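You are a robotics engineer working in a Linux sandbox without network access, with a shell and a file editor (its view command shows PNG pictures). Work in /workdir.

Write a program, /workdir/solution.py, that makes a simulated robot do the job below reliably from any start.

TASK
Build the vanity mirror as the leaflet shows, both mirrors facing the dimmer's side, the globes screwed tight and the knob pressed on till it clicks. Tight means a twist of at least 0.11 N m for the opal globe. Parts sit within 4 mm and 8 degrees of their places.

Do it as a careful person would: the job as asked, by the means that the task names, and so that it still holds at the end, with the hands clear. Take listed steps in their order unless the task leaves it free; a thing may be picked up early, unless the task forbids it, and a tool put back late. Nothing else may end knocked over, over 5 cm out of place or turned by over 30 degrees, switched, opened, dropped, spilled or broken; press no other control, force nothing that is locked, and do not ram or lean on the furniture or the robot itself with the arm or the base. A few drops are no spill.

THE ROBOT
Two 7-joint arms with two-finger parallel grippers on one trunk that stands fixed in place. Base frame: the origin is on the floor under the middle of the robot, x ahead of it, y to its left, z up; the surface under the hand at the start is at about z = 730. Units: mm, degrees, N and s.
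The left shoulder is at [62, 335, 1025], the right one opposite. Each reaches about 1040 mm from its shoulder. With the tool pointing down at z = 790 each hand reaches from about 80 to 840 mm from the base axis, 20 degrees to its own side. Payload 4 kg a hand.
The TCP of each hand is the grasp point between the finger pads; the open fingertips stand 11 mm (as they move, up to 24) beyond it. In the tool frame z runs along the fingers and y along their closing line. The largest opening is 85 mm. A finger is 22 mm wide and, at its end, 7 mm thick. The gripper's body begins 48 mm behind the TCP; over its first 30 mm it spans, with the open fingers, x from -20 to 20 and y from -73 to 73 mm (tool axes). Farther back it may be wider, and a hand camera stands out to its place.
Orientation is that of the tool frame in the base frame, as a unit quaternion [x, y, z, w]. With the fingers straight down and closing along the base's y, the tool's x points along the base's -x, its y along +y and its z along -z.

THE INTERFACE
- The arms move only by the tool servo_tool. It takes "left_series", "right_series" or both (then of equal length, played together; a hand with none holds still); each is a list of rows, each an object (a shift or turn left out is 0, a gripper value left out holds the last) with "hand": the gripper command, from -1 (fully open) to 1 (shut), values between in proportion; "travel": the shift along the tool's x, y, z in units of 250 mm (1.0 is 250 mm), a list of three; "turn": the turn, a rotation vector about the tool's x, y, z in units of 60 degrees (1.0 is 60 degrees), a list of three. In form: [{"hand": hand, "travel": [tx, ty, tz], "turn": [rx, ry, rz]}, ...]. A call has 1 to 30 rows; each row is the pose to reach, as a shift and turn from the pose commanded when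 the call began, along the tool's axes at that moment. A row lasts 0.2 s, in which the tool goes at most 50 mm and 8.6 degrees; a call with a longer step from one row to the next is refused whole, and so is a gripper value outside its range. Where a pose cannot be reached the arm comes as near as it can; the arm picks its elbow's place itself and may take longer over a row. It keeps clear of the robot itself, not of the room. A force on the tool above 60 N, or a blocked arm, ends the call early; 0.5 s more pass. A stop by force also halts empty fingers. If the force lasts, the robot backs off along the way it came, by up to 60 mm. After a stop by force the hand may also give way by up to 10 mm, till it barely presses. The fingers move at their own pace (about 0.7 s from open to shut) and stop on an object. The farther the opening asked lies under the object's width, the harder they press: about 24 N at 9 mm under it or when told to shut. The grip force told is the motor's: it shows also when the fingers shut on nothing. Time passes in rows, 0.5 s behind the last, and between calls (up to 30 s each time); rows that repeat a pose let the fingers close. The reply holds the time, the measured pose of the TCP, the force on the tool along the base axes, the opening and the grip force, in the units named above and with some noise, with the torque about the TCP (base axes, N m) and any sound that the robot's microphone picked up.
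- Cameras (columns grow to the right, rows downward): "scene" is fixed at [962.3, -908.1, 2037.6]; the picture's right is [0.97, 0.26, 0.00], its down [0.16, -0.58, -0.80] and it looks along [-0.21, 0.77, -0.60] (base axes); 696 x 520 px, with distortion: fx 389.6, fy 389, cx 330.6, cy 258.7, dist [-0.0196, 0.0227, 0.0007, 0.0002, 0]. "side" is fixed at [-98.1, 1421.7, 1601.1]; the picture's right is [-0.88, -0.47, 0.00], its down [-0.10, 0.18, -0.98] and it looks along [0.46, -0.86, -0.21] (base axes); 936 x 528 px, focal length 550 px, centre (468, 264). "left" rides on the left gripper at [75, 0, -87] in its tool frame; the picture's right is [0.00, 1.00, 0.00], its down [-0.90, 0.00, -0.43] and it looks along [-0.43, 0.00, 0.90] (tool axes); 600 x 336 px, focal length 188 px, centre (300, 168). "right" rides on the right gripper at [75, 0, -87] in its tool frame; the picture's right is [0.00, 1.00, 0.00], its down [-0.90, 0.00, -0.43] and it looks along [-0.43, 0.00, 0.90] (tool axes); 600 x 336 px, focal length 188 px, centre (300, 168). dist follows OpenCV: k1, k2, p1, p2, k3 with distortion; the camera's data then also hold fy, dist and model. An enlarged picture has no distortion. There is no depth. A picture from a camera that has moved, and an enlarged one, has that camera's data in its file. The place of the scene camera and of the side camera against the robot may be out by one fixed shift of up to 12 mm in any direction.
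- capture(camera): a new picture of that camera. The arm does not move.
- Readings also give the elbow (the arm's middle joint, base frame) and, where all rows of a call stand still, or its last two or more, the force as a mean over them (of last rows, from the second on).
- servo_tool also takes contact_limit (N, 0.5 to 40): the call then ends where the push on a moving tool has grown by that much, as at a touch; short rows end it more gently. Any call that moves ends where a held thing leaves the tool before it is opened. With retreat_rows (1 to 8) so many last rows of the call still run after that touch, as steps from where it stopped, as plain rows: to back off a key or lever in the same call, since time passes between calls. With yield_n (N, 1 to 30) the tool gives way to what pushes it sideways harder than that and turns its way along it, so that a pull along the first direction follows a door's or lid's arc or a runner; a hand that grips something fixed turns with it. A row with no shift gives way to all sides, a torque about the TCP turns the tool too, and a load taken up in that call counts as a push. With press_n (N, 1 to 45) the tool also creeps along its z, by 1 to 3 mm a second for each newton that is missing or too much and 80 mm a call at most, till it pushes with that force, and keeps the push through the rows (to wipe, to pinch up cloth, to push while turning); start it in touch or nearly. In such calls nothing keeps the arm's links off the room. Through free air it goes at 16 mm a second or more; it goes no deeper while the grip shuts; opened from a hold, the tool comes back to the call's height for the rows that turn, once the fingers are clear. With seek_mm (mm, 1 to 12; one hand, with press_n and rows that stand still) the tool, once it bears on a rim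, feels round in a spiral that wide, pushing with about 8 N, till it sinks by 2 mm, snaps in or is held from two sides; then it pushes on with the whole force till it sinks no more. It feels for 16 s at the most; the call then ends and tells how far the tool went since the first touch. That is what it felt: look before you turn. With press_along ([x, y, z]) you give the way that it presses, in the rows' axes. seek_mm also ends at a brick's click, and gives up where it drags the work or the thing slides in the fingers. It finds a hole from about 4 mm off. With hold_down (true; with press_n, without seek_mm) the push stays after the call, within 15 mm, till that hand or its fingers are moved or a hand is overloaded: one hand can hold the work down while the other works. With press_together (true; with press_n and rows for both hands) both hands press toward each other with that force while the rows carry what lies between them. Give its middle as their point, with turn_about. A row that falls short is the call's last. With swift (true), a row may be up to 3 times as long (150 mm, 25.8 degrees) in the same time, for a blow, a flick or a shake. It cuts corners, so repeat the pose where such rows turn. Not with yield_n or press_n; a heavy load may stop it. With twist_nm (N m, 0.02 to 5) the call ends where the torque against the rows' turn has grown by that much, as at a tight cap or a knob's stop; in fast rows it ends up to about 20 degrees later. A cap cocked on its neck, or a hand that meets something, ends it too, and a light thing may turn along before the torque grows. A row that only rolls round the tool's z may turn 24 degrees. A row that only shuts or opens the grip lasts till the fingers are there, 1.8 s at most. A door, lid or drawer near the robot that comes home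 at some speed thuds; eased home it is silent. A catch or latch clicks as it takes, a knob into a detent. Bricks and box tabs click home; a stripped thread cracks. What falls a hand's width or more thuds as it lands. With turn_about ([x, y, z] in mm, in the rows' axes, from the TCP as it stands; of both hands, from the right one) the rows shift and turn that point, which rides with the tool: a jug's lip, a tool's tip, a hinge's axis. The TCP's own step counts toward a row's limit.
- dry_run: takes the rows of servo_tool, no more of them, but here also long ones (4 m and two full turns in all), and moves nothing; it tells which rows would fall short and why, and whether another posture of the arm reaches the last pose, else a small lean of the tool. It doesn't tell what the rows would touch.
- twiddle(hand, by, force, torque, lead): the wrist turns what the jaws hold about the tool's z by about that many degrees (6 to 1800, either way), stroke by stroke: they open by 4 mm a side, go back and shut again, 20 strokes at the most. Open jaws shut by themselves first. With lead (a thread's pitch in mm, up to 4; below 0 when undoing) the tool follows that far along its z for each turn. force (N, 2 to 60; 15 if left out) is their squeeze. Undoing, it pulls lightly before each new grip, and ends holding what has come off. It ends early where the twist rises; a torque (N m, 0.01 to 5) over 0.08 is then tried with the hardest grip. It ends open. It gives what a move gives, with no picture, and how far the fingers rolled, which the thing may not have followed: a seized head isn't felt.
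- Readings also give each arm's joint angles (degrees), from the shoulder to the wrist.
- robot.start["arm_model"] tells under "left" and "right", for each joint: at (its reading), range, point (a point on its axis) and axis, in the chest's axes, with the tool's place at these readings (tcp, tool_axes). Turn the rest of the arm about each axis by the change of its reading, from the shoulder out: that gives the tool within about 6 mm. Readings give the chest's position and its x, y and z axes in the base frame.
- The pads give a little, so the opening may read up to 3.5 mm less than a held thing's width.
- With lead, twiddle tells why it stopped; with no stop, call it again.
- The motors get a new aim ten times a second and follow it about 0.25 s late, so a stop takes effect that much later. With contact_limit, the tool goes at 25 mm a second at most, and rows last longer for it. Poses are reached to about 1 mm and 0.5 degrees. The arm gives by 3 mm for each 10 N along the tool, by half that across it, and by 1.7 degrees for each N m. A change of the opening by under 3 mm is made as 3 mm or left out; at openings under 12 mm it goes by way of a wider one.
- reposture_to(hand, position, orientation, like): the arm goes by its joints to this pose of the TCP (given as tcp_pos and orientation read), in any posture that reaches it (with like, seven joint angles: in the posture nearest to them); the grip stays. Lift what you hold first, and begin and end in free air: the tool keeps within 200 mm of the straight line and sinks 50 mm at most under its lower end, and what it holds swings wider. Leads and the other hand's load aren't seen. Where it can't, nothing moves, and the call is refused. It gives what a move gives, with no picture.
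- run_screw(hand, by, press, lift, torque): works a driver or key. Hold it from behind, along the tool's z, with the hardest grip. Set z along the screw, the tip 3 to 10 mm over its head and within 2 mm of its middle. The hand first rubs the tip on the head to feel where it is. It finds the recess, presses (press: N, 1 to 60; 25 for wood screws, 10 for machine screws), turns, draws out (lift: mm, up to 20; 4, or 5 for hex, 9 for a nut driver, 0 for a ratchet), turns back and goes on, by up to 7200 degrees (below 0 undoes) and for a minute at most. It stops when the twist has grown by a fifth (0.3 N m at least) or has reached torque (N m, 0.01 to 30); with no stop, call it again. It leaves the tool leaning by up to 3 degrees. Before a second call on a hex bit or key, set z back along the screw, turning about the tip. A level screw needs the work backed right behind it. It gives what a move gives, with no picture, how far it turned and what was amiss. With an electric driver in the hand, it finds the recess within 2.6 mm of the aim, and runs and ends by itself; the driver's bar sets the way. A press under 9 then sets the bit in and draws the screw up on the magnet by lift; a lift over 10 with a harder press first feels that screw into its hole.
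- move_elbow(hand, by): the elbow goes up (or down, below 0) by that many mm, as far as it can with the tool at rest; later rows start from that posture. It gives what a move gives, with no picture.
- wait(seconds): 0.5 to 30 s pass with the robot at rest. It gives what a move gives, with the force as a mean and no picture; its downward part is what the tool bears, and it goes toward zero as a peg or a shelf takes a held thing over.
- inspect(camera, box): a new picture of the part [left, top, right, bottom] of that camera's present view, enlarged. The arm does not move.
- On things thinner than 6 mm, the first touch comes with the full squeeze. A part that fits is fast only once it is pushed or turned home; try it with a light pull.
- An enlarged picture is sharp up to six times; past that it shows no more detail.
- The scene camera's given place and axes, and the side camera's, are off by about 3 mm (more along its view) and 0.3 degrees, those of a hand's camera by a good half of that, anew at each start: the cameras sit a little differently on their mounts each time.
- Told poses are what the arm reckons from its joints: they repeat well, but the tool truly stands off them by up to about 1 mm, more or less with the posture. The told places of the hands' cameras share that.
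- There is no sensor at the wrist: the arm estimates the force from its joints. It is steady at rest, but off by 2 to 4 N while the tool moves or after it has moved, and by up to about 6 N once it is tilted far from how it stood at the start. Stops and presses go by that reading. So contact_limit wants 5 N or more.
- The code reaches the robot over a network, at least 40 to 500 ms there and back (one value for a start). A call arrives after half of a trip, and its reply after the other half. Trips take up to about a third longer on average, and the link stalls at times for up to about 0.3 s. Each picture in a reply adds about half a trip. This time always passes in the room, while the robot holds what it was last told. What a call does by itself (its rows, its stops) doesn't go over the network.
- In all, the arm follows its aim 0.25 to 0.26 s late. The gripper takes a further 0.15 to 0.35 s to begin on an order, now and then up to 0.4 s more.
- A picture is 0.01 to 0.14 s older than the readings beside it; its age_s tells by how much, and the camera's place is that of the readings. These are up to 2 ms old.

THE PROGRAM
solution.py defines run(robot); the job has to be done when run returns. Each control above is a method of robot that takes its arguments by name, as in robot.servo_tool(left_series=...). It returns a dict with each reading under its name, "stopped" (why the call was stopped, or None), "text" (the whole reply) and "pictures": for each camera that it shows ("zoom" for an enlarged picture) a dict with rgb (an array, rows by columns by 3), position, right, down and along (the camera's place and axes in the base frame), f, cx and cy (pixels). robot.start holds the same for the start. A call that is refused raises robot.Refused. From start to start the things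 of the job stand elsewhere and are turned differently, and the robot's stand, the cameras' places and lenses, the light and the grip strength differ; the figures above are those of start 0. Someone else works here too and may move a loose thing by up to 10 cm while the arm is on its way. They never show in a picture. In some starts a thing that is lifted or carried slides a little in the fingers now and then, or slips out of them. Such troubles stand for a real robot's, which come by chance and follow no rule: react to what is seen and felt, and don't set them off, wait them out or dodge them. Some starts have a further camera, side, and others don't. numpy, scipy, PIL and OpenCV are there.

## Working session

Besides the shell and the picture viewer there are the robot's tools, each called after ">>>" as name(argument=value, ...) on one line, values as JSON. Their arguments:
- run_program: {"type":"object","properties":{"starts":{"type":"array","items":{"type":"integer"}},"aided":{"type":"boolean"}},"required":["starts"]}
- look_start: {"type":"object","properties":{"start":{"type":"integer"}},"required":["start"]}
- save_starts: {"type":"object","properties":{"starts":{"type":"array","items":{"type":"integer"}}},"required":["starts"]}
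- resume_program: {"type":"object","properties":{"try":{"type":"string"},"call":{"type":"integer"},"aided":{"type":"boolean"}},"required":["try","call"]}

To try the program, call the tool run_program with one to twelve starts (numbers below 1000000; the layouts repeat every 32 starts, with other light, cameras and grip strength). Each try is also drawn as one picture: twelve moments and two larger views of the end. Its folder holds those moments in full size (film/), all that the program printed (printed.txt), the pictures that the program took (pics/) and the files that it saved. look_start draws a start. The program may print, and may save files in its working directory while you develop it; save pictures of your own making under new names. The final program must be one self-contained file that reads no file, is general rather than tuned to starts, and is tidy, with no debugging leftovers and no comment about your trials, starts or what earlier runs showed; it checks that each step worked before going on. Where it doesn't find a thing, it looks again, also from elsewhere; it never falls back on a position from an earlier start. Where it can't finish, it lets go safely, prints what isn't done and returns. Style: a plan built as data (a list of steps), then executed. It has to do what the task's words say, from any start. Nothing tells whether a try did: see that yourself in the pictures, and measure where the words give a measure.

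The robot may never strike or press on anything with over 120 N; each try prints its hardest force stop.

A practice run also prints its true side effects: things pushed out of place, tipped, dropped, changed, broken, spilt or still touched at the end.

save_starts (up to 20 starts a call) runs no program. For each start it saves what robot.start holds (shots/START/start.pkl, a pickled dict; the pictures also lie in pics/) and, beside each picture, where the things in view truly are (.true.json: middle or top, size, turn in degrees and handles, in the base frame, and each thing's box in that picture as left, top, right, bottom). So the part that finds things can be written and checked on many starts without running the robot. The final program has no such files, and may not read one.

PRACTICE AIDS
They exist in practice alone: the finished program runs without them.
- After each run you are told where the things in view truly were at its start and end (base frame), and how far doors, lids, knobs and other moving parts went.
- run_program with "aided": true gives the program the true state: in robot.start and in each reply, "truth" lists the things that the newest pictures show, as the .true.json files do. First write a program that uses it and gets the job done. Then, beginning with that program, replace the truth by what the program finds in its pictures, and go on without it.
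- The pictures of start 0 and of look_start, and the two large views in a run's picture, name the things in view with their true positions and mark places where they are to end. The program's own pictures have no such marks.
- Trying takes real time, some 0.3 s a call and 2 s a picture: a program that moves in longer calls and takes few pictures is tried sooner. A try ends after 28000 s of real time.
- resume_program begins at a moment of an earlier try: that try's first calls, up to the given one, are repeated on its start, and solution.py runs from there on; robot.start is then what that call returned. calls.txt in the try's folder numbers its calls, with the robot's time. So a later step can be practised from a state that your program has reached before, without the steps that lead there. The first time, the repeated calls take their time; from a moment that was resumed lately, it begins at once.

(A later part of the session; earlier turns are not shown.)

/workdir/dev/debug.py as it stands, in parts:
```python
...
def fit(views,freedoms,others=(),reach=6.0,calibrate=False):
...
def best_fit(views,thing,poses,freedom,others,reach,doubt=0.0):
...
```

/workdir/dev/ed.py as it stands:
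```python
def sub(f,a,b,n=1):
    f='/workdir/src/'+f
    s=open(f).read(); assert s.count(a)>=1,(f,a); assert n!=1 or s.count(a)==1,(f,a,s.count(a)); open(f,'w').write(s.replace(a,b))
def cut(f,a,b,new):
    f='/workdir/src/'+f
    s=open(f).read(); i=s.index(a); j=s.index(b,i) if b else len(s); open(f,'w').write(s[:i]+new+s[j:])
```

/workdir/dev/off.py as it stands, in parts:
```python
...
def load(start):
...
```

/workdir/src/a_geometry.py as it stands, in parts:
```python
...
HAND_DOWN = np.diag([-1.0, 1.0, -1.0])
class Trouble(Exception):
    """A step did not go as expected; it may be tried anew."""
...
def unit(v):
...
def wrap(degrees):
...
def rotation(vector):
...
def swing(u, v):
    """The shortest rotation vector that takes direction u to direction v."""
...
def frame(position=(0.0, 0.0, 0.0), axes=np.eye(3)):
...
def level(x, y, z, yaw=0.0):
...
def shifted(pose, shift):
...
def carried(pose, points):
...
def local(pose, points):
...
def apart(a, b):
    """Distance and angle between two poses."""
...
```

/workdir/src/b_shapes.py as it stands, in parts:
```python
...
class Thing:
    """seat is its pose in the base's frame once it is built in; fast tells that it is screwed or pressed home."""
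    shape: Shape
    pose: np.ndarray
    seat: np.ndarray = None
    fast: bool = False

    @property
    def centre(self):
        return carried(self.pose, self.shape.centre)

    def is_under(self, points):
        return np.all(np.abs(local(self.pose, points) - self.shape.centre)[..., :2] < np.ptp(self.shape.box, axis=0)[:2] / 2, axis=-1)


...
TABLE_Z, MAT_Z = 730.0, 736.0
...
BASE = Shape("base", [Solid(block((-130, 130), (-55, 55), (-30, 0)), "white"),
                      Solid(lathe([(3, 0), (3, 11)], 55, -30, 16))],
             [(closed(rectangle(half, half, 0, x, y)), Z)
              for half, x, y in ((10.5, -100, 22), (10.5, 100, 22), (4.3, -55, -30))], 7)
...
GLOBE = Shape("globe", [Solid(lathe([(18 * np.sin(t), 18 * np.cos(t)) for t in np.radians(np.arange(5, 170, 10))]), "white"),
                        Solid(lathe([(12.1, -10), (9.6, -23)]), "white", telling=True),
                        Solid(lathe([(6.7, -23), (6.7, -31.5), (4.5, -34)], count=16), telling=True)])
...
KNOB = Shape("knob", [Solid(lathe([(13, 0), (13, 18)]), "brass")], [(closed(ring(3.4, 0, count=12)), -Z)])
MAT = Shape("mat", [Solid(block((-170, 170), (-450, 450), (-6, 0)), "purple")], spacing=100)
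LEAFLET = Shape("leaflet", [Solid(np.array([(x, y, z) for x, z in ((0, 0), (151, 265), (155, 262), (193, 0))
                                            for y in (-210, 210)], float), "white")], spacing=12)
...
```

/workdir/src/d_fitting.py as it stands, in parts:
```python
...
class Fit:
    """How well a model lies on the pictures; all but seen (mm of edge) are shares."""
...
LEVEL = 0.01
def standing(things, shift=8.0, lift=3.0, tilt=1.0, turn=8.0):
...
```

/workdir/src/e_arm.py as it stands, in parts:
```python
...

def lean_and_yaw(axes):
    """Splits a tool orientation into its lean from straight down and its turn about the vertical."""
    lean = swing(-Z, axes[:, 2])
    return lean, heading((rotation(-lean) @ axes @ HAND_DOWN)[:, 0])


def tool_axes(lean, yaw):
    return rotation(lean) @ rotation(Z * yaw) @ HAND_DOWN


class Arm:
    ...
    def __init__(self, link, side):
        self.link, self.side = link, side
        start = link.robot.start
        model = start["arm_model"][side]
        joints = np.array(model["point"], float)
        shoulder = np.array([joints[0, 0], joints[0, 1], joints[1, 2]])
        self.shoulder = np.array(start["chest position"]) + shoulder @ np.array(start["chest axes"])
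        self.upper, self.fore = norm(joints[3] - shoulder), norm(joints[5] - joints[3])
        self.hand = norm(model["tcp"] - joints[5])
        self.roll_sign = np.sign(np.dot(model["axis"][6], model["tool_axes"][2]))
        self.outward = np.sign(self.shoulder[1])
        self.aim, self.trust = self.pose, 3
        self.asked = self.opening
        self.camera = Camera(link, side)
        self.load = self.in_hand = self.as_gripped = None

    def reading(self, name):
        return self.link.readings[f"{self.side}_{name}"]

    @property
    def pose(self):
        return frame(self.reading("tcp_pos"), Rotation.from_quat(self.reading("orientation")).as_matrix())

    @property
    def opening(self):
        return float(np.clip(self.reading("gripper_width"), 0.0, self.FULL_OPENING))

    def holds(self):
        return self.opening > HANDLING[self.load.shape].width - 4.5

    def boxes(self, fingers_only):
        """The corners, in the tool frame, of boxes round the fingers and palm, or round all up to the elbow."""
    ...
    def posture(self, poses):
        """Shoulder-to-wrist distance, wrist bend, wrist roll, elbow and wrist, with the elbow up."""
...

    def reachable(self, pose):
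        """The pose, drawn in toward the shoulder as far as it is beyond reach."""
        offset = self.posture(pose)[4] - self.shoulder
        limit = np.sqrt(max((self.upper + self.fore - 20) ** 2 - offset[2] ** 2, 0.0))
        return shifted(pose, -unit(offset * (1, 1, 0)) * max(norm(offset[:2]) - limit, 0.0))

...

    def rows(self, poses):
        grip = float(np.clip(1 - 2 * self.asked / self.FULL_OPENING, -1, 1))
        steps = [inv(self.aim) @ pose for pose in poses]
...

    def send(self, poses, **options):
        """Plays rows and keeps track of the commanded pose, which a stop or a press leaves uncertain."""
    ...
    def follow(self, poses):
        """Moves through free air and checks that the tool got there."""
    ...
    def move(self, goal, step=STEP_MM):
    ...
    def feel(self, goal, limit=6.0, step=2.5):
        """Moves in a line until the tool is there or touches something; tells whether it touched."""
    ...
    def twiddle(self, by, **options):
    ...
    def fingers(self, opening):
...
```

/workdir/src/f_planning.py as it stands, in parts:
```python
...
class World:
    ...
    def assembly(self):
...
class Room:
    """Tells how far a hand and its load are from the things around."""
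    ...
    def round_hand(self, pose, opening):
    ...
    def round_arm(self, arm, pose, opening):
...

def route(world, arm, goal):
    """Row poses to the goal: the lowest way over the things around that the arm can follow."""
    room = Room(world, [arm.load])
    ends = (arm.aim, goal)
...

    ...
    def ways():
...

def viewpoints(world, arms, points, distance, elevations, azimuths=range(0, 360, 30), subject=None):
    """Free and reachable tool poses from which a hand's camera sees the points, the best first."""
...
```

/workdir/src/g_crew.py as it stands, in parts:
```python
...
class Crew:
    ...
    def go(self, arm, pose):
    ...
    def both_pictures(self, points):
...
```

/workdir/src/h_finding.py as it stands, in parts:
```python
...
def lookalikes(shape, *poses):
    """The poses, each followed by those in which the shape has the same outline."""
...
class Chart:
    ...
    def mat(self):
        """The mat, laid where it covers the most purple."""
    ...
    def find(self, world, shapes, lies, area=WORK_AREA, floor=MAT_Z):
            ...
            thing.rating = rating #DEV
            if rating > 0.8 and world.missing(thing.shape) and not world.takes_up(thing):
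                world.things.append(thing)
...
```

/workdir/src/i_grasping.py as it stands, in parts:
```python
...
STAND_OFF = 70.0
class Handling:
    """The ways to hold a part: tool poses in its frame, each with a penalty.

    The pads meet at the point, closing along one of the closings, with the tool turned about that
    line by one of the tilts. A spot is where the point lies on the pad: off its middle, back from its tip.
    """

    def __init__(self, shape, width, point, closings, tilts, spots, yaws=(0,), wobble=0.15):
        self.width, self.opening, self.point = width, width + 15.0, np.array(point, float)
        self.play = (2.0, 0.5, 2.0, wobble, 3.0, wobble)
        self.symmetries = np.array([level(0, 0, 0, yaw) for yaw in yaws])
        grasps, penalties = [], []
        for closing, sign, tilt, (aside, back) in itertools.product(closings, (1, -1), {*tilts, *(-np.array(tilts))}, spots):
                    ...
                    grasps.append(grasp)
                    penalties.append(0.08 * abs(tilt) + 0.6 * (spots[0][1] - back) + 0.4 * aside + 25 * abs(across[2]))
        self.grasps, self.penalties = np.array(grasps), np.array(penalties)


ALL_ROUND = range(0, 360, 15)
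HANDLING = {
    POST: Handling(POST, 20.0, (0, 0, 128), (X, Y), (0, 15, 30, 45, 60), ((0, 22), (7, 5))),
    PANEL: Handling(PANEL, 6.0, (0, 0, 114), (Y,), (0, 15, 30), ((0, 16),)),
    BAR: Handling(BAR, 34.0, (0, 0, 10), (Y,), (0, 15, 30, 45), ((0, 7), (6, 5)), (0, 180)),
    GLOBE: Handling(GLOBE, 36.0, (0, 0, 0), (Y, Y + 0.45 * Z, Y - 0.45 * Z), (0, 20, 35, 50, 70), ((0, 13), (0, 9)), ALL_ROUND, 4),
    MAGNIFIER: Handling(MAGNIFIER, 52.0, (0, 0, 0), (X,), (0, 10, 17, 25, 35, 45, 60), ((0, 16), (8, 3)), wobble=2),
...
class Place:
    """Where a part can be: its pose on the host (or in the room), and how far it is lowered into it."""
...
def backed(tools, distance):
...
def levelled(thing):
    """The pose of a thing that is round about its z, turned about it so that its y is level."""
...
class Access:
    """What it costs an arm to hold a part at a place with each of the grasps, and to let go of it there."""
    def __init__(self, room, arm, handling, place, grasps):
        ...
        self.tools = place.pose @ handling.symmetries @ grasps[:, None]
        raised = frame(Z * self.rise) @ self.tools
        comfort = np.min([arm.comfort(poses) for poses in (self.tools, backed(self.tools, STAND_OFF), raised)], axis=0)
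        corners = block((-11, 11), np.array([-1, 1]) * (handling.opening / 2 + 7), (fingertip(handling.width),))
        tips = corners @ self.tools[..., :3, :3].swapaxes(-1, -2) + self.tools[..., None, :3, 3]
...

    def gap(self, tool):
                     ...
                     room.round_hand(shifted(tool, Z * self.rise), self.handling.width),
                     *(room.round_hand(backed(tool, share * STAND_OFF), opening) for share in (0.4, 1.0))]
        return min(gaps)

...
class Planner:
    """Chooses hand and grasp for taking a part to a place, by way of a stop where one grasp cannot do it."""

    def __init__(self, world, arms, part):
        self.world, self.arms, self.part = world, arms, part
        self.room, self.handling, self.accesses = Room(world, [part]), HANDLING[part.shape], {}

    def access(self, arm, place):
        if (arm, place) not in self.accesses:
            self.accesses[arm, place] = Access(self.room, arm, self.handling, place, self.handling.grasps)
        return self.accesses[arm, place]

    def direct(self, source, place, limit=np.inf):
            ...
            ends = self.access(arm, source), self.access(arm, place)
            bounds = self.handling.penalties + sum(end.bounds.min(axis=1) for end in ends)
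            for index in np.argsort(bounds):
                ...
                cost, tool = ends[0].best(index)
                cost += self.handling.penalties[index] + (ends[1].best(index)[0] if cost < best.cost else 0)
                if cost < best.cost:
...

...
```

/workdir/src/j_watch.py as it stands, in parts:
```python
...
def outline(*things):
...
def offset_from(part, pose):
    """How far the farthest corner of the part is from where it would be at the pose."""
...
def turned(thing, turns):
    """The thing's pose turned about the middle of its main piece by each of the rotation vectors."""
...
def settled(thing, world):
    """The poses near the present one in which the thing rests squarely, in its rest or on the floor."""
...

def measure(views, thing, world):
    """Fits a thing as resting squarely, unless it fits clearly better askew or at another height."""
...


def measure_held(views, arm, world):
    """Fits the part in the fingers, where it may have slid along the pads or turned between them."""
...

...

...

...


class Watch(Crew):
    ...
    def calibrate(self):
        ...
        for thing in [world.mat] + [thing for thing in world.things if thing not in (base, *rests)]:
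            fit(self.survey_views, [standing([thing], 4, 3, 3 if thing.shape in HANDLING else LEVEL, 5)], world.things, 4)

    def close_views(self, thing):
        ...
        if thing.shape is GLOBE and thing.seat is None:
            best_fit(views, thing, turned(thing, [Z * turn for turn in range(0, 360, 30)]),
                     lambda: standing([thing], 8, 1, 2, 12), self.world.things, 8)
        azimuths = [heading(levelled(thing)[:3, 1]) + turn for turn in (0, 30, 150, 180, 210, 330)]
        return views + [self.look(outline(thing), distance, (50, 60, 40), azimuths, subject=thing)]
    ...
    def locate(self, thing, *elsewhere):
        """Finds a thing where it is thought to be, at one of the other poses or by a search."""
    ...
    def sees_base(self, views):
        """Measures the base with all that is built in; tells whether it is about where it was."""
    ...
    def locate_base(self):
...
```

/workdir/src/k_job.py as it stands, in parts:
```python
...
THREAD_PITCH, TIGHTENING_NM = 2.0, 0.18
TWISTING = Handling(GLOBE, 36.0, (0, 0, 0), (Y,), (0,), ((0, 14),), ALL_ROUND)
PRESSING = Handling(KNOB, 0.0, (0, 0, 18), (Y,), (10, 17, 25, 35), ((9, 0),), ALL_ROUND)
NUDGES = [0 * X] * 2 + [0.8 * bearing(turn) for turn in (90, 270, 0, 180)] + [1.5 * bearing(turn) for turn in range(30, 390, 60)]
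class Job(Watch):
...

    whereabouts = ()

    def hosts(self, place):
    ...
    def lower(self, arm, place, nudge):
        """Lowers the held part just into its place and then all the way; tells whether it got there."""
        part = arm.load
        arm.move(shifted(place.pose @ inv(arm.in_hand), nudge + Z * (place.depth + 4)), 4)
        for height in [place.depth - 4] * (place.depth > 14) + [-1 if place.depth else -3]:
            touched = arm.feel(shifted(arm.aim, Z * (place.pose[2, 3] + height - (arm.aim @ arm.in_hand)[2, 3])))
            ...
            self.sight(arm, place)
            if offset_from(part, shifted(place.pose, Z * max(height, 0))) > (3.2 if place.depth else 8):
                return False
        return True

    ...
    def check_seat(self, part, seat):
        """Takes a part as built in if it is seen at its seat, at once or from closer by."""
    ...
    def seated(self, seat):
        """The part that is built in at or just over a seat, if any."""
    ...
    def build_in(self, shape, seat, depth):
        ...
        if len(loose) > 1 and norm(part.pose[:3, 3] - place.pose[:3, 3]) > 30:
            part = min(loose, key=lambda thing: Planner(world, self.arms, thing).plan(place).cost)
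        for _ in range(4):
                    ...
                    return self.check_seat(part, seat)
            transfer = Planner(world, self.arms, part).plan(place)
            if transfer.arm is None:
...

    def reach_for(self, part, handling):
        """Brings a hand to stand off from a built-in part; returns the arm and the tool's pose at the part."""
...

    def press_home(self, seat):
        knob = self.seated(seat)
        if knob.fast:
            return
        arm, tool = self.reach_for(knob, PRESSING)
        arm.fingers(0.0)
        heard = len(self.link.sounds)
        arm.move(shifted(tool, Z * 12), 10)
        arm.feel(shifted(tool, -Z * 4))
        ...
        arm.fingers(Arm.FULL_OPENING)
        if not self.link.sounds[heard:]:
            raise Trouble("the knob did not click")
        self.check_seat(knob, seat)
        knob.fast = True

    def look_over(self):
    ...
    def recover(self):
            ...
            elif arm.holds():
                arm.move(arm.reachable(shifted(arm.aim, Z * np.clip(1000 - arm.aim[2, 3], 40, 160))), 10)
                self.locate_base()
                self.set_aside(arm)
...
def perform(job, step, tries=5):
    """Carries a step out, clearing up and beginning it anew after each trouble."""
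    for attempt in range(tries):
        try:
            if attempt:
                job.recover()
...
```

```bash
cd /workdir && export PYTHONPATH=$PYTHONPATH:/workdir/dev && python - <<'E'
from ed import *
sub('h_finding.py','rating > 0.8 and','rating > (0.6 if thing.shape is LEAFLET else 0.8) and')
# ---- arm
cut('e_arm.py','def lean_and_yaw(axes):','def tool_axes','')
sub('e_arm.py','''def tool_axes(lean, yaw):
''','''def tool_axes(lean, yaw):
    """The tool turned about the vertical and then leaned from straight down by a rotation vector."""
''')
cut('e_arm.py','    def reachable(self, pose):','    def rows(self, poses):','''    def reach_gap(self, poses):
        """The level shift toward the shoulder that brings each pose within reach."""
        offset = self.posture(poses)[4] - self.shoulder
        limit = np.sqrt(np.maximum((self.upper + self.fore - 20) ** 2 - offset[..., 2:] ** 2, 0.0))
        return -unit(offset * (1, 1, 0)) * np.maximum(norm(offset[..., :2], axis=-1, keepdims=True) - limit, 0.0)

    def state(self, pose, near_roll=0.0):
        """A pose as position, lean and wrist roll; a straight line between two of these keeps the roll in its range."""
        return np.array([*pose[:3, 3], *swing(-Z, pose[:3, 2])[:2], near_roll + wrap(self.posture(pose)[2] - near_roll)])

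    def poses(self, states):
        flat = states.reshape(-1, 6)
        poses = np.tile(np.eye(4), (len(flat), 1, 1))
        poses[:, :3, :3] = Rotation.from_rotvec(flat[:, 3:] * (1, 1, 0), degrees=True).as_matrix() @ HAND_DOWN
        poses[:, :3, 3] = flat[:, :3]
        rolls = flat[:, 5] - self.posture(poses)[2]
        poses[:, :3, :3] = poses[:, :3, :3] @ Rotation.from_rotvec(rolls[:, None] * Z, degrees=True).as_matrix()
        return poses.reshape(*states.shape[:-1], 4, 4)

    def strides(self, poses):
        """How many rows it takes from each pose of a series to the next."""
        before, after = poses[..., :-1, :3, :], poses[..., 1:, :3, :]
        turn = np.degrees(np.arccos(np.clip((np.sum(before[..., :3] * after[..., :3], axis=(-1, -2)) - 1) / 2, -1, 1)))
        return np.maximum(norm(after[..., 3] - before[..., 3], axis=-1) / self.STEP_MM, turn / self.STEP_DEGREES)

    def path(self, states):
        """Row poses along straight legs through the states."""
        shares, rows = np.linspace(0, 1, 40), []
        for a, b in zip(states, states[1:]):
            progress = np.cumsum([0, *self.strides(self.poses(a + shares[:, None] * (b - a)))])
            marks = np.linspace(0, progress[-1], int(progress[-1] + 0.999) + 1)[1:]
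            rows += [a + share * (b - a) for share in np.interp(marks, progress, shares)]
        return self.poses(np.array(rows or states[-1:]))

''')
sub('e_arm.py','''        self.roll_sign = np''','''        self.roll_sign = np''')
sub('e_arm.py','''    def holds(self):''','''    @property
    def roll(self):
        return self.roll_sign * self.reading("joint angles")[6]

    def holds(self):''')
# ---- route
cut('f_planning.py','def route(world, arm, goal):','def viewpoints','''def ways(world, arm, goal, count):
    """Random ways to the goal that are within reach, as series of states; short ones come first.

    With a part in hand, so do those that keep it low and over the mat, where a fall does the least harm.
    """
    dice = np.random.default_rng(count)
    start, end = arm.state(arm.aim, arm.roll), arm.state(goal)

    def clear_of(state, pose):
        states = np.tile(state, (count, 1))
        states[:, :3] += (dice.choice((0, 0, 25, 50, 80, 120, 170, 230, 300), (count, 1)) * Z
                          - dice.choice((0, 0, 0, 40, 90), (count, 1)) * pose[:3, 2])
        states[:, 3:5] *= dice.choice((1, 1, 1, 0.6, 0.2), (count, 1))
        states[:, :3] += arm.reach_gap(arm.poses(states))
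        return states

    first, last = clear_of(start, arm.aim), clear_of(end, goal)
    middle = first + dice.random((count, 3))[:, [0, 0, 0, 1, 1, 2]] * (last - first)
    middle += dice.normal(size=(count, 6)) * dice.choice((0, 0.5, 1, 2), (count, 1)) * (70, 70, 40, 12, 12, 0)
    series = np.stack(np.broadcast_arrays(start, first, middle, last, end), axis=1)
    series[0] = start, start, (start + end) / 2, end, end
    poses = arm.poses(series[:, :-1, None] + np.linspace(0, 1, 7)[:, None] * np.diff(series, axis=1)[:, :, None])
    weight = 1.0
    if arm.load:
        middles = local(world.mat.pose, (poses @ arm.in_hand)[:, :, 1:, :3] @ (*arm.load.shape.centre, 1))
        astray = np.maximum(np.abs(middles[..., :2]) - (MAT.box[1, :2] - 80), 0).max(axis=-1)
        weight += np.maximum(middles[..., 2], 0) / 60 + astray / 12
    costs = np.sum(arm.strides(poses) * weight, axis=(1, 2))
    ease = arm.comfort(poses, True).min(axis=(1, 2)) - min(2.0, *(arm.comfort(pose, True) - 3 for pose in (arm.aim, goal)))
    return [series[k] for k in np.argsort(costs) if ease[k] > 0]


def route(world, arm, goal):
    """Row poses to the goal by the first way that keeps well clear of the things around, else by the clearest."""
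    room = Room(world, [arm.load])
    ends = [(pose[:3, 3], room.round_arm(arm, pose, arm.opening)) for pose in (arm.aim, goal)]
    best, best_rows = -25.0, None
    for count in (300, 1200):
        for states in ways(world, arm, goal, count)[:400]:
            rows, spare = arm.path(states), np.inf
            checked = [*rows, *(shifted(b, (a - b)[:3, 3] / 2) for a, b in zip([arm.aim, *rows], rows))]
            for pose in (pose for k in range(3) for pose in checked[k::3]):
                wanted = min(30.0, *(gap - 2 + 0.15 * norm(pose[:3, 3] - end) for end, gap in ends))
                gap = room.round_arm(arm, pose, arm.opening)
                spare = min(spare, gap - wanted if gap > min(6.0, wanted) else -np.inf)
                if spare <= best:
                    break
            if spare >= 0:
                return rows
            if spare > best:
                best, best_rows = spare, rows
        if best > -8:
            break
    if best_rows is None:
        raise Trouble(f"no free way for the {arm.side} hand")
    return best_rows


''')
sub('k_job.py','''                arm.move(arm.reachable(shifted(arm.aim, Z * np.clip(1000 - arm.aim[2, 3], 40, 160))), 10)
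''','''                raised = shifted(arm.aim, Z * np.clip(1000 - arm.aim[2, 3], 40, 160))
                arm.move(shifted(raised, arm.reach_gap(raised)), 10)
''')
# ---- handling
sub('i_grasping.py','''A spot is where the point lies on the pad: off its middle, back from its tip.
''','''A spot is where the point lies on the pad: off its middle, back from its tip.
    The part is the same at each of the yaws, and is to be turned through those of the sweep.
''')
sub('i_grasping.py','''yaws=(0,), wobble=0.15):''','''yaws=(0,), wobble=0.15, sweep=()):''')
sub('i_grasping.py','''        self.symmetries = np.array([level(0, 0, 0, yaw) for yaw in yaws])
''','''        self.symmetries, self.sweep = (np.array([level(0, 0, 0, yaw) for yaw in each]) for each in (yaws, sweep))
''')
sub('i_grasping.py','''0.6 * (spots[0][1] - back) + 0.4 * aside + 25 * abs(across[2]))''','''0.6 * (spots[0][1] - back) + 0.4 * aside + 25 * abs(across[2])
                                     + 30 * (back < 0.15 * width and shape is GLOBE))''')
sub('i_grasping.py','((0, 13), (0, 9)), ALL_ROUND, 4)','((0, 13), (0, 9), (0, 4)), ALL_ROUND, 4)')
sub('i_grasping.py','''        raised = frame(Z * self.rise) @ self.tools
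        comfort = np.min([arm.comfort(poses) for poses in (self.tools, backed(self.tools, STAND_OFF), raised)], axis=0)
''','''        self.sweep = [place.pose @ turn @ inv(place.pose) for turn in handling.sweep]
        moved = [move @ self.tools for move in self.sweep or [frame(Z * self.rise)]]
        comfort = np.min([arm.comfort(poses) for poses in (self.tools, backed(self.tools, STAND_OFF), *moved)], axis=0)
''')
sub('i_grasping.py','''                     *(room.round_hand(backed(tool, share * STAND_OFF), opening) for share in (0.4, 1.0))]''','''                     *(room.round_hand(backed(tool, share * STAND_OFF), opening) for share in (0.4, 1.0)),
                     *(room.round_hand(turn @ tool, opening) for turn in self.sweep)]''')
sub('i_grasping.py','''    """Chooses hand and grasp for taking a part to a place, by way of a stop where one grasp cannot do it."""

    def __init__(self, world, arms, part):
        self.world, self.arms, self.part = world, arms, part
        self.room, self.handling, self.accesses = Room(world, [part]), HANDLING[part.shape], {}
''','''    """Chooses hand and grasp for taking a part to a place, by way of a stop where one grasp cannot do it.

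    After troubles the grasps are rated partly by chance, so that the same one is not tried again and again.
    """

    def __init__(self, world, arms, part, troubles=0):
        self.world, self.arms, self.part = world, arms, part
        self.room, self.handling, self.accesses = Room(world, [part]), HANDLING[part.shape], {}
        dice, penalties = np.random.default_rng(troubles), self.handling.penalties
        self.penalties = {arm: penalties + 4 * max(troubles - 1, 0) * (dice.random() + dice.random(len(penalties))) for arm in arms}
''')
sub('i_grasping.py','bounds = self.handling.penalties + sum','bounds = self.penalties[arm] + sum')
sub('i_grasping.py','cost += self.handling.penalties[index] +','cost += self.penalties[arm][index] +')
# ---- measuring
cut('j_watch.py','def measure(views, thing, world):','def measure_held','''def rolled(globe):
    """The globe's pose, and the ways that it could lie or stand with its ball at the same place."""
    turns = [np.eye(3)] + [rotation(Z * yaw) @ rotation(Y * 70) for yaw in range(0, 360, 30)]
    return [globe.pose] + [frame(globe.pose[:3, 3], turn) for turn in turns]


def sunk(shape, pose):
    return carried(pose, shape.skin)[:, 2].min() < TABLE_Z - 5


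def measure(views, thing, world):
    """Fits a thing as resting squarely, unless it fits clearly better askew or at another height."""
    shape, squarely = thing.shape, settled(thing, world)

    def freely(poses):
        return best_fit(views, thing, poses, lambda: standing([thing], 8, 5, 6, 12), world.things, 8)

    if shape is GLOBE:
        freely([thing.pose])
        freely([pose for pose in rolled(thing) if not sunk(shape, pose)] or [thing.pose])
    turns = [0 * Z, 15 * Z, -15 * Z]
    turns += [tilt * levelled(thing)[:3, 1] for tilt in (-20, 20, 40) if shape in (GLOBE, KNOB)]
    askew = freely(lookalikes(shape, *turned(thing, turns)))
    askew_pose = thing.pose
    squarely += settled(thing, world)
    if squarely:
        square = best_fit(views, thing, lookalikes(shape, *squarely), lambda: standing([thing], 6, 0.4, 0.1, 8), world.things, 6)
        if square.merit > askew.merit - 0.06 or shape is BASE:
            return square
    thing.pose = askew_pose
    return Fit() if sunk(shape, askew_pose) else askew


''')
sub('j_watch.py','''            best_fit(views, thing, turned(thing, [Z * turn for turn in range(0, 360, 30)]),
                     lambda: standing([thing], 8, 1, 2, 12), self.world.things, 8)
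''','''            best_fit(views, thing, rolled(thing), lambda: standing([thing], 8, 3, 2, 12), self.world.things, 8)
''')
sub('j_watch.py','''            fit(self.survey_views, [standing([thing], 4, 3, 3 if thing.shape in HANDLING else LEVEL, 5)], world.things, 4)
''','''            result = fit(self.survey_views, [standing([thing], 4, 3, 3 if thing.shape in HANDLING else LEVEL, 5)], world.things, 4)[0]
            if thing.shape in HANDLING and result.quality < 0.5:
                self.locate(thing)
''')
# ---- job
sub('k_job.py','''PRESSING = Handling''','''STROKE = -np.linspace(0, 60, 16)
STROKING = Handling(GLOBE, 36.0, (0, 0, -3), (Y,), (15, 22, 30), ((0, 13),), ALL_ROUND, sweep=STROKE[3::3])
PRESSING = Handling''')
sub('k_job.py','''            if offset_from(part, shifted(place.pose, Z * max(height, 0))) > (3.2 if place.depth else 8):
                return False
''','''            off = carried(part.pose, feet) - carried(shifted(place.pose, Z * max(height, 0)), feet)
            if np.abs(off[:, 2]).max() > (3 if place.depth else 7) or norm(off, axis=1).max() > 8:
                return False
''')
sub('k_job.py','''        part = arm.load
        arm.move(shifted(place.pose @ inv(arm.in_hand), nudge''','''        part = arm.load
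        feet = np.array([-X, X]) * max(part.shape.box[1, 0] - 30, 0)
        arm.move(shifted(place.pose @ inv(arm.in_hand), nudge''')
sub('k_job.py','Planner(world, self.arms, thing).plan','Planner(world, self.arms, thing, self.troubles).plan')
sub('k_job.py','Planner(world, self.arms, part).plan','Planner(world, self.arms, part, self.troubles).plan')
sub('k_job.py','''    whereabouts = ()
''','''    whereabouts, troubles = (), 0
''')
sub('k_job.py','''    for attempt in range(tries):
        try:
            if attempt:''','''    for job.troubles in range(tries):
        try:
            if job.troubles:''')
cut('k_job.py','    def reach_for(self, part, handling):','    def press_home','''    def reach_for(self, part, *handlings):
        """Brings a hand to stand off from a built-in part, by the first handling that gets at it.

        Returns the arm, the tool's pose at the part and that handling.
        """
        place, room = Place(None, part.pose), Room(self.world, [part])
        for handling in handlings:
            choices = [(access.best(index)[0] + penalty, arm, access.best(index)[1]) for arm in self.arms
                       for access in [Access(room, arm, handling, place, handling.grasps)]
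                       for index, penalty in enumerate(handling.penalties)]
            _, arm, tool = min(choices, key=lambda choice: choice[0])
            if tool is not None:
                break
        else:
            raise Trouble(f"no hand gets at the {part.shape.name}")
        grasp = inv(part.pose) @ tool
        self.go(arm, backed(tool, STAND_OFF))
        arm.fingers(handling.opening)
        if not self.sees_base(self.both_pictures(outline(*self.world.assembly()))):
            self.locate_base()
            raise Trouble("the base was not where it had been")
        return arm, part.pose @ grasp, handling

    @staticmethod
    def twist_upright(arm):
        """Screws a globe in by rolling the wrist; tells whether the torque was reached."""
        for _ in range(4):
            reply = arm.twiddle(720, lead=THREAD_PITCH, torque=TIGHTENING_NM, force=15)
            if "torque asked for" in str(reply["stopped"]) + reply["text"]:
                return True
        return False

    @staticmethod
    def twist_leaning(arm, globe, tool):
        """Screws a far globe in by swinging a leaning hand round it; the whole arm's torque reading is coarse,
        so it counts as tight only when it resists three strokes in a row."""
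        stroke = [globe.pose @ level(0, 0, 0, yaw) @ inv(globe.pose) @ tool for yaw in STROKE]
        stalls = 0
        for _ in range(30):
            arm.fingers(STROKING.width - 12)
            stopped = arm.send(stroke[1:], twist_nm=2 * TIGHTENING_NM - 0.06)["stopped"]
            twist = arm.reading("wrist_torque")[2]
            arm.fingers(STROKING.opening - 4)
            stalls = stalls + 1 if stopped or twist - arm.reading("wrist_torque")[2] > 0.22 else 0
            if stalls == 3:
                return True
            reached = np.argmin([apart(pose, arm.pose)[1] for pose in stroke])
            arm.follow(stroke[reached::-1] + stroke[:1])
        return False

    def screw_tight(self, seat):
        globe = self.seated(seat)
        arm, tool, handling = self.reach_for(globe, TWISTING, STROKING)
        arm.move(backed(tool, 35), 12)
        if arm.feel(tool, 8, 5) and apart(arm.pose, tool)[0] > 2:
            raise Trouble("the hand met something on its way to the globe")
        tight = self.twist_upright(arm) if handling is TWISTING else self.twist_leaning(arm, globe, tool)
        arm.fingers(handling.opening + 6)
        arm.move(backed(arm.aim, 55), 10)
        self.check_seat(globe, seat)
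        if not tight:
            raise Trouble("the globe did not get tight")

''')
sub('k_job.py','2 * TIGHTENING_NM - 0.06','0.3')
sub('k_job.py','''        if knob.fast:
            return
        arm, tool = self.reach_for(knob, PRESSING)''','''        arm, tool, _ = self.reach_for(knob, PRESSING)''')
sub('k_job.py','''        heard = len(self.link.sounds)
''','''        heard = len(self.link.sounds)
''')
sub('k_job.py','''        if not self.link.sounds[heard:]:
            raise Trouble("the knob did not click")
        self.check_seat(knob, seat)
        knob.fast = True
''','''        knob.clicked |= any("click" in sound for sound in self.link.sounds[heard:])
        if not knob.clicked:
            raise Trouble("the knob did not click")
        self.check_seat(knob, seat)
''')
sub('b_shapes.py','''; fast tells that it is screwed or pressed home."""''','''; clicked tells that it was heard to snap home."""''')
sub('b_shapes.py','fast: bool','clicked: bool')
E
grep -h "heard: [^N]" runs/017*/debug.txt | cut -c1-200 | head; dev/build.sh
```

```text
1032   call 431 servo_tool {} stop: None heard: thud pos [328.1, -599.0, 1101.3] F [0.1, 1.2, -0.4] w 35.3 {}
138   call 68 servo_tool {} stop: None heard: thud pos [474.0, 395.2, 958.9] F [-0.1, -1.2, 1.0] w 7.2 {}
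550   call 340 servo_tool {} stop: None heard: thud, thud pos [358.9, -109.2, 739.0] F [-6.5, 4.3, 3.6] w 50.4 {}
1428   call 592 servo_tool {'press_n': 25} stop: None heard: snap pos [466.5, -71.5, 810.2] F [-7.1, 6.9, 24.9] w 0.0 {}
2045 solution.py
```

```bash
cd /workdir; ls; ls runs | tail -8; wc -l src/*.py dev/*; cat dev/build.sh; cat dev/debug.py
```

```text
dev
pics
runs
shots
solution.py
src
start0
017_start4
017_start5
017_start6
017_start7
017_start8
017_start9
018_start3
019_start3
   118 src/a_geometry.py
   149 src/b_shapes.py
   108 src/c_pictures.py
   221 src/d_fitting.py
   206 src/e_arm.py
   180 src/f_planning.py
    48 src/g_crew.py
   156 src/h_finding.py
   189 src/i_grasping.py
   211 src/j_watch.py
   363 src/k_job.py
    45 dev/bench_find.py
     5 dev/build.sh
    29 dev/collect.py
     5 dev/ctx.sh
    96 dev/debug.py
     6 dev/ed.py
    23 dev/ex1.py
    18 dev/ex2.py
    16 dev/ex3.py
    25 dev/ex4.py
    81 dev/exlib.py
    12 dev/mont.py
    60 dev/off.py
    14 dev/rect.py
    11 dev/truth.py
  2395 total
#!/bin/bash
# build.sh [final]
cd /workdir
if [ "$1" = final ]; then cat src/*.py > solution.py; else cat src/*.py dev/debug.py "$@" > solution.py; fi
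python -m pyflakes solution.py 2>/dev/null | head; python -c "import ast;ast.parse(open('solution.py').read())"; wc -l solution.py


# ================= DEV ONLY =================
import pickle as _pk, time as _tm, traceback as _tb, os as _os
_LOG=open('debug.txt','w'); _VIEWS=[]; _FITS=[]; _J=[None]; _TRUTH=[None]
def _p(*a):
    t=_J[0].link.readings.get('time_s',0) if _J[0] else 0
    print(f'{t:.0f}',*a,file=_LOG,flush=True)
def _v(v,n=1): return ','.join(f'{x:.{n}f}' for x in v)
def _ps(T): return f'{_v(T[:3,3])} y{heading(T[:3,0]):.1f} t{angle(T[:3,2],Z):.1f}'
def _fs(f): return f's{f.seen:.0f} e{f.edges:.2f} m{f.marks:.2f} q{f.quality:.2f}'
_NAMES={'vanity mirror base':BASE,'grooved post':POST,'mirror panel':PANEL,'light bar':BAR,'round magnifier':MAGNIFIER,'opal globe':GLOBE,'dimmer knob':KNOB,
 'oak magnifier rest':MAGNIFIER_REST,'oak globe rest':GLOBE_REST,'oak post rest':POST_REST,'oak mirror rest':PANEL_REST,'vanity mirror leaflet':LEAFLET,'purple work mat':MAT}
def _terr(th):
    if not _TRUTH[0]: return ''
    c=[t for t in _TRUTH[0] if _NAMES.get(t['name']) is th.shape]
    if not c: return ''
    t=min(c,key=lambda t:norm(th.centre-t['centre']))
    return f"T {_v(th.centre-t['centre'])} y{t['yaw']:.0f} t{t['tilt']}"
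_call0=Link.call
def _call(self,control,**a):
    r=_call0(self,control,**a); self.n=getattr(self,'n',0)+1
    if r.get('truth'): _TRUTH[0]=r['truth'] if isinstance(r['truth'],list) else r['truth']['things']
    o={k:v for k,v in a.items() if not k.endswith(('series','along'))}
    if control!='inspect' and (r.get('stopped') or r.get('heard') or control=='twiddle' or 'press_n' in a):
        side='left' if 'left_series' in a or a.get('hand')=='left' else 'right'
        _p(f'  call {self.n}',control,o,'stop:',str(r.get('stopped'))[:75],'heard:',r.get('heard'),'pos',r.get(side+'_tcp_pos'),'F',r.get(side+'_contact_force'),'w',r.get(side+'_gripper_width'),
           {k:v for k,v in r.items() if not k.startswith(('left','right','chest','stopped')) and k not in('text','pictures','truth','stopped','heard','time_s')})
    return r
Link.call=_call
_view0=View.__init__
def _view(self,picture,source,robot):
    _view0(self,picture,source,robot); self.k=len(_VIEWS)
    _VIEWS.append(dict(side=source.name,told=self.told,robot=robot,rgb=self.rgb,f=self.f,middle=self.middle,truth=_TRUTH[0],n=source.link.n))
View.__init__=_view
_fit0=fit; _DEPTH=[0]
def _state(things): return [(t.shape.name,t.pose.copy(),id(t)) for t in things]
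def fit(views,freedoms,others=(),reach=6.0,calibrate=False):
    before=[_state(f.things) for f in freedoms]
    r=_fit0(views,freedoms,others,reach,calibrate)
    _FITS.append(dict(views=[v.k for v in views],before=before,after=[_state(f.things) for f in freedoms],others=_state(others),reach=reach,
        free=[(f.spreads,f.axes,f.pivot) for f in freedoms],mounts={c.name:c.error for c in [a.camera for a in _J[0].arms]}))
    if not _DEPTH[0]:
        for f,x,b in zip(freedoms,r,before):
            t=f.things[0]; d=apart(b[0][1],t.pose)
            _p(f'    fit#{len(_FITS)-1} v{views[0].k if views else 0}+{len(views)}',t.shape.name,_fs(x),_ps(t.pose),f'mv {d[0]:.1f}/{d[1]:.1f}',_terr(t))
    return r
_best0=best_fit
def best_fit(views,thing,poses,freedom,others,reach,doubt=0.0):
    _DEPTH[0]+=1; p0=poses[0]
    try: r=_best0(views,thing,poses,freedom,others,reach,doubt)
    finally: _DEPTH[0]-=1
    d=apart(p0,thing.pose)
    _p(f'    best#{len(_FITS)-len(poses)}+{len(poses)} v{views[0].k if views else 0}+{len(views)}',thing.shape.name,_fs(r),_ps(thing.pose),f'mv {d[0]:.1f}/{d[1]:.1f}',_terr(thing))
    return r
_find0=Chart.find
def _find(self,world,shape,*a,**k):
    _DEPTH[0]+=1
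    try: r=_find0(self,world,shape,*a,**k)
    finally: _DEPTH[0]-=1
    _p('    find',shape.name,[(_ps(t.pose),_terr(t)) for t in r]); return r
Chart.find=_find
_plan0=Planner.plan
def _plan(self,place):
    t0=_tm.process_time(); r=_plan0(self,place)
    _p('  plan',self.part.shape.name,np.round(self.part.centre),f'cost {r.cost:.1f} cpu {_tm.process_time()-t0:.1f}',*([r.arm.side,'direct' if r.place is place else 'STOP '+_ps(r.place.pose),
       'lean',round(angle(r.tool[:3,2],-Z)),'tilt',round(angle(r.grasp[:3,2],-Z))] if r.arm else []))
    return r
Planner.plan=_plan
def _wrap(cls,name):
    f0=getattr(cls,name)
    def f(self,*a,**k):
        _J[0]=self
        _p(f'{name} (call {getattr(self.link,"n",0)})',*[x.shape.name if isinstance(x,Thing) else x.name if isinstance(x,Shape) else x.side if isinstance(x,Arm) else '' for x in a])
        try: return f0(self,*a,**k)
        except (Trouble,Fatal) as e: _p(f'!! {name}:',type(e).__name__,e); raise
    setattr(cls,name,f)
for _n in ('take_stock','calibrate','examine','search','locate_base','pick_up','sight','lower','let_go','put_down','check_seat','build_in','screw_tight','press_home','recover','set_aside','look_over','front_view','close_views'):
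    if hasattr(Job,_n): _wrap(Job,_n)
_run0=run
def run(robot):
    import builtins
    t0=_tm.time(); tr=robot.start.get('truth'); _TRUTH[0]=tr if isinstance(tr,list) or tr is None else tr['things']
    try: _run0(robot)
    except Exception: _tb.print_exc(file=_LOG); print(_tb.format_exc()[-600:])
    _LOG.flush()
    for v in _VIEWS: v['rgb']=cv2.imencode('.png',v['rgb'])[1]
    _pk.dump((_VIEWS,_FITS),open('data.pkl','wb'))
    print(f'real {_tm.time()-t0:.0f} cpu {_tm.process_time():.0f} views {len(_VIEWS)}')
_send0=Arm.send
def _send(self,poses,**o):
    j0=self.reading('joint angles'); r=_send0(self,poses,**o); d=apart(poses[-1],self.pose)
    if not r['stopped'] and 'press_n' not in o and (d[0]>5 or d[1]>3):
        _p(f'  SHORT {self.side} call {self.link.n} {d[0]:.0f}/{d[1]:.0f} goal {_ps(poses[-1])} j0 {j0} j {self.reading("joint angles")} model',[np.round(x,0) for x in self.posture(poses[-1])[:4]],'elbow',self.reading('elbow'),r['text'][:300].replace('\n',' '))
    return r
Arm.send=_send
```

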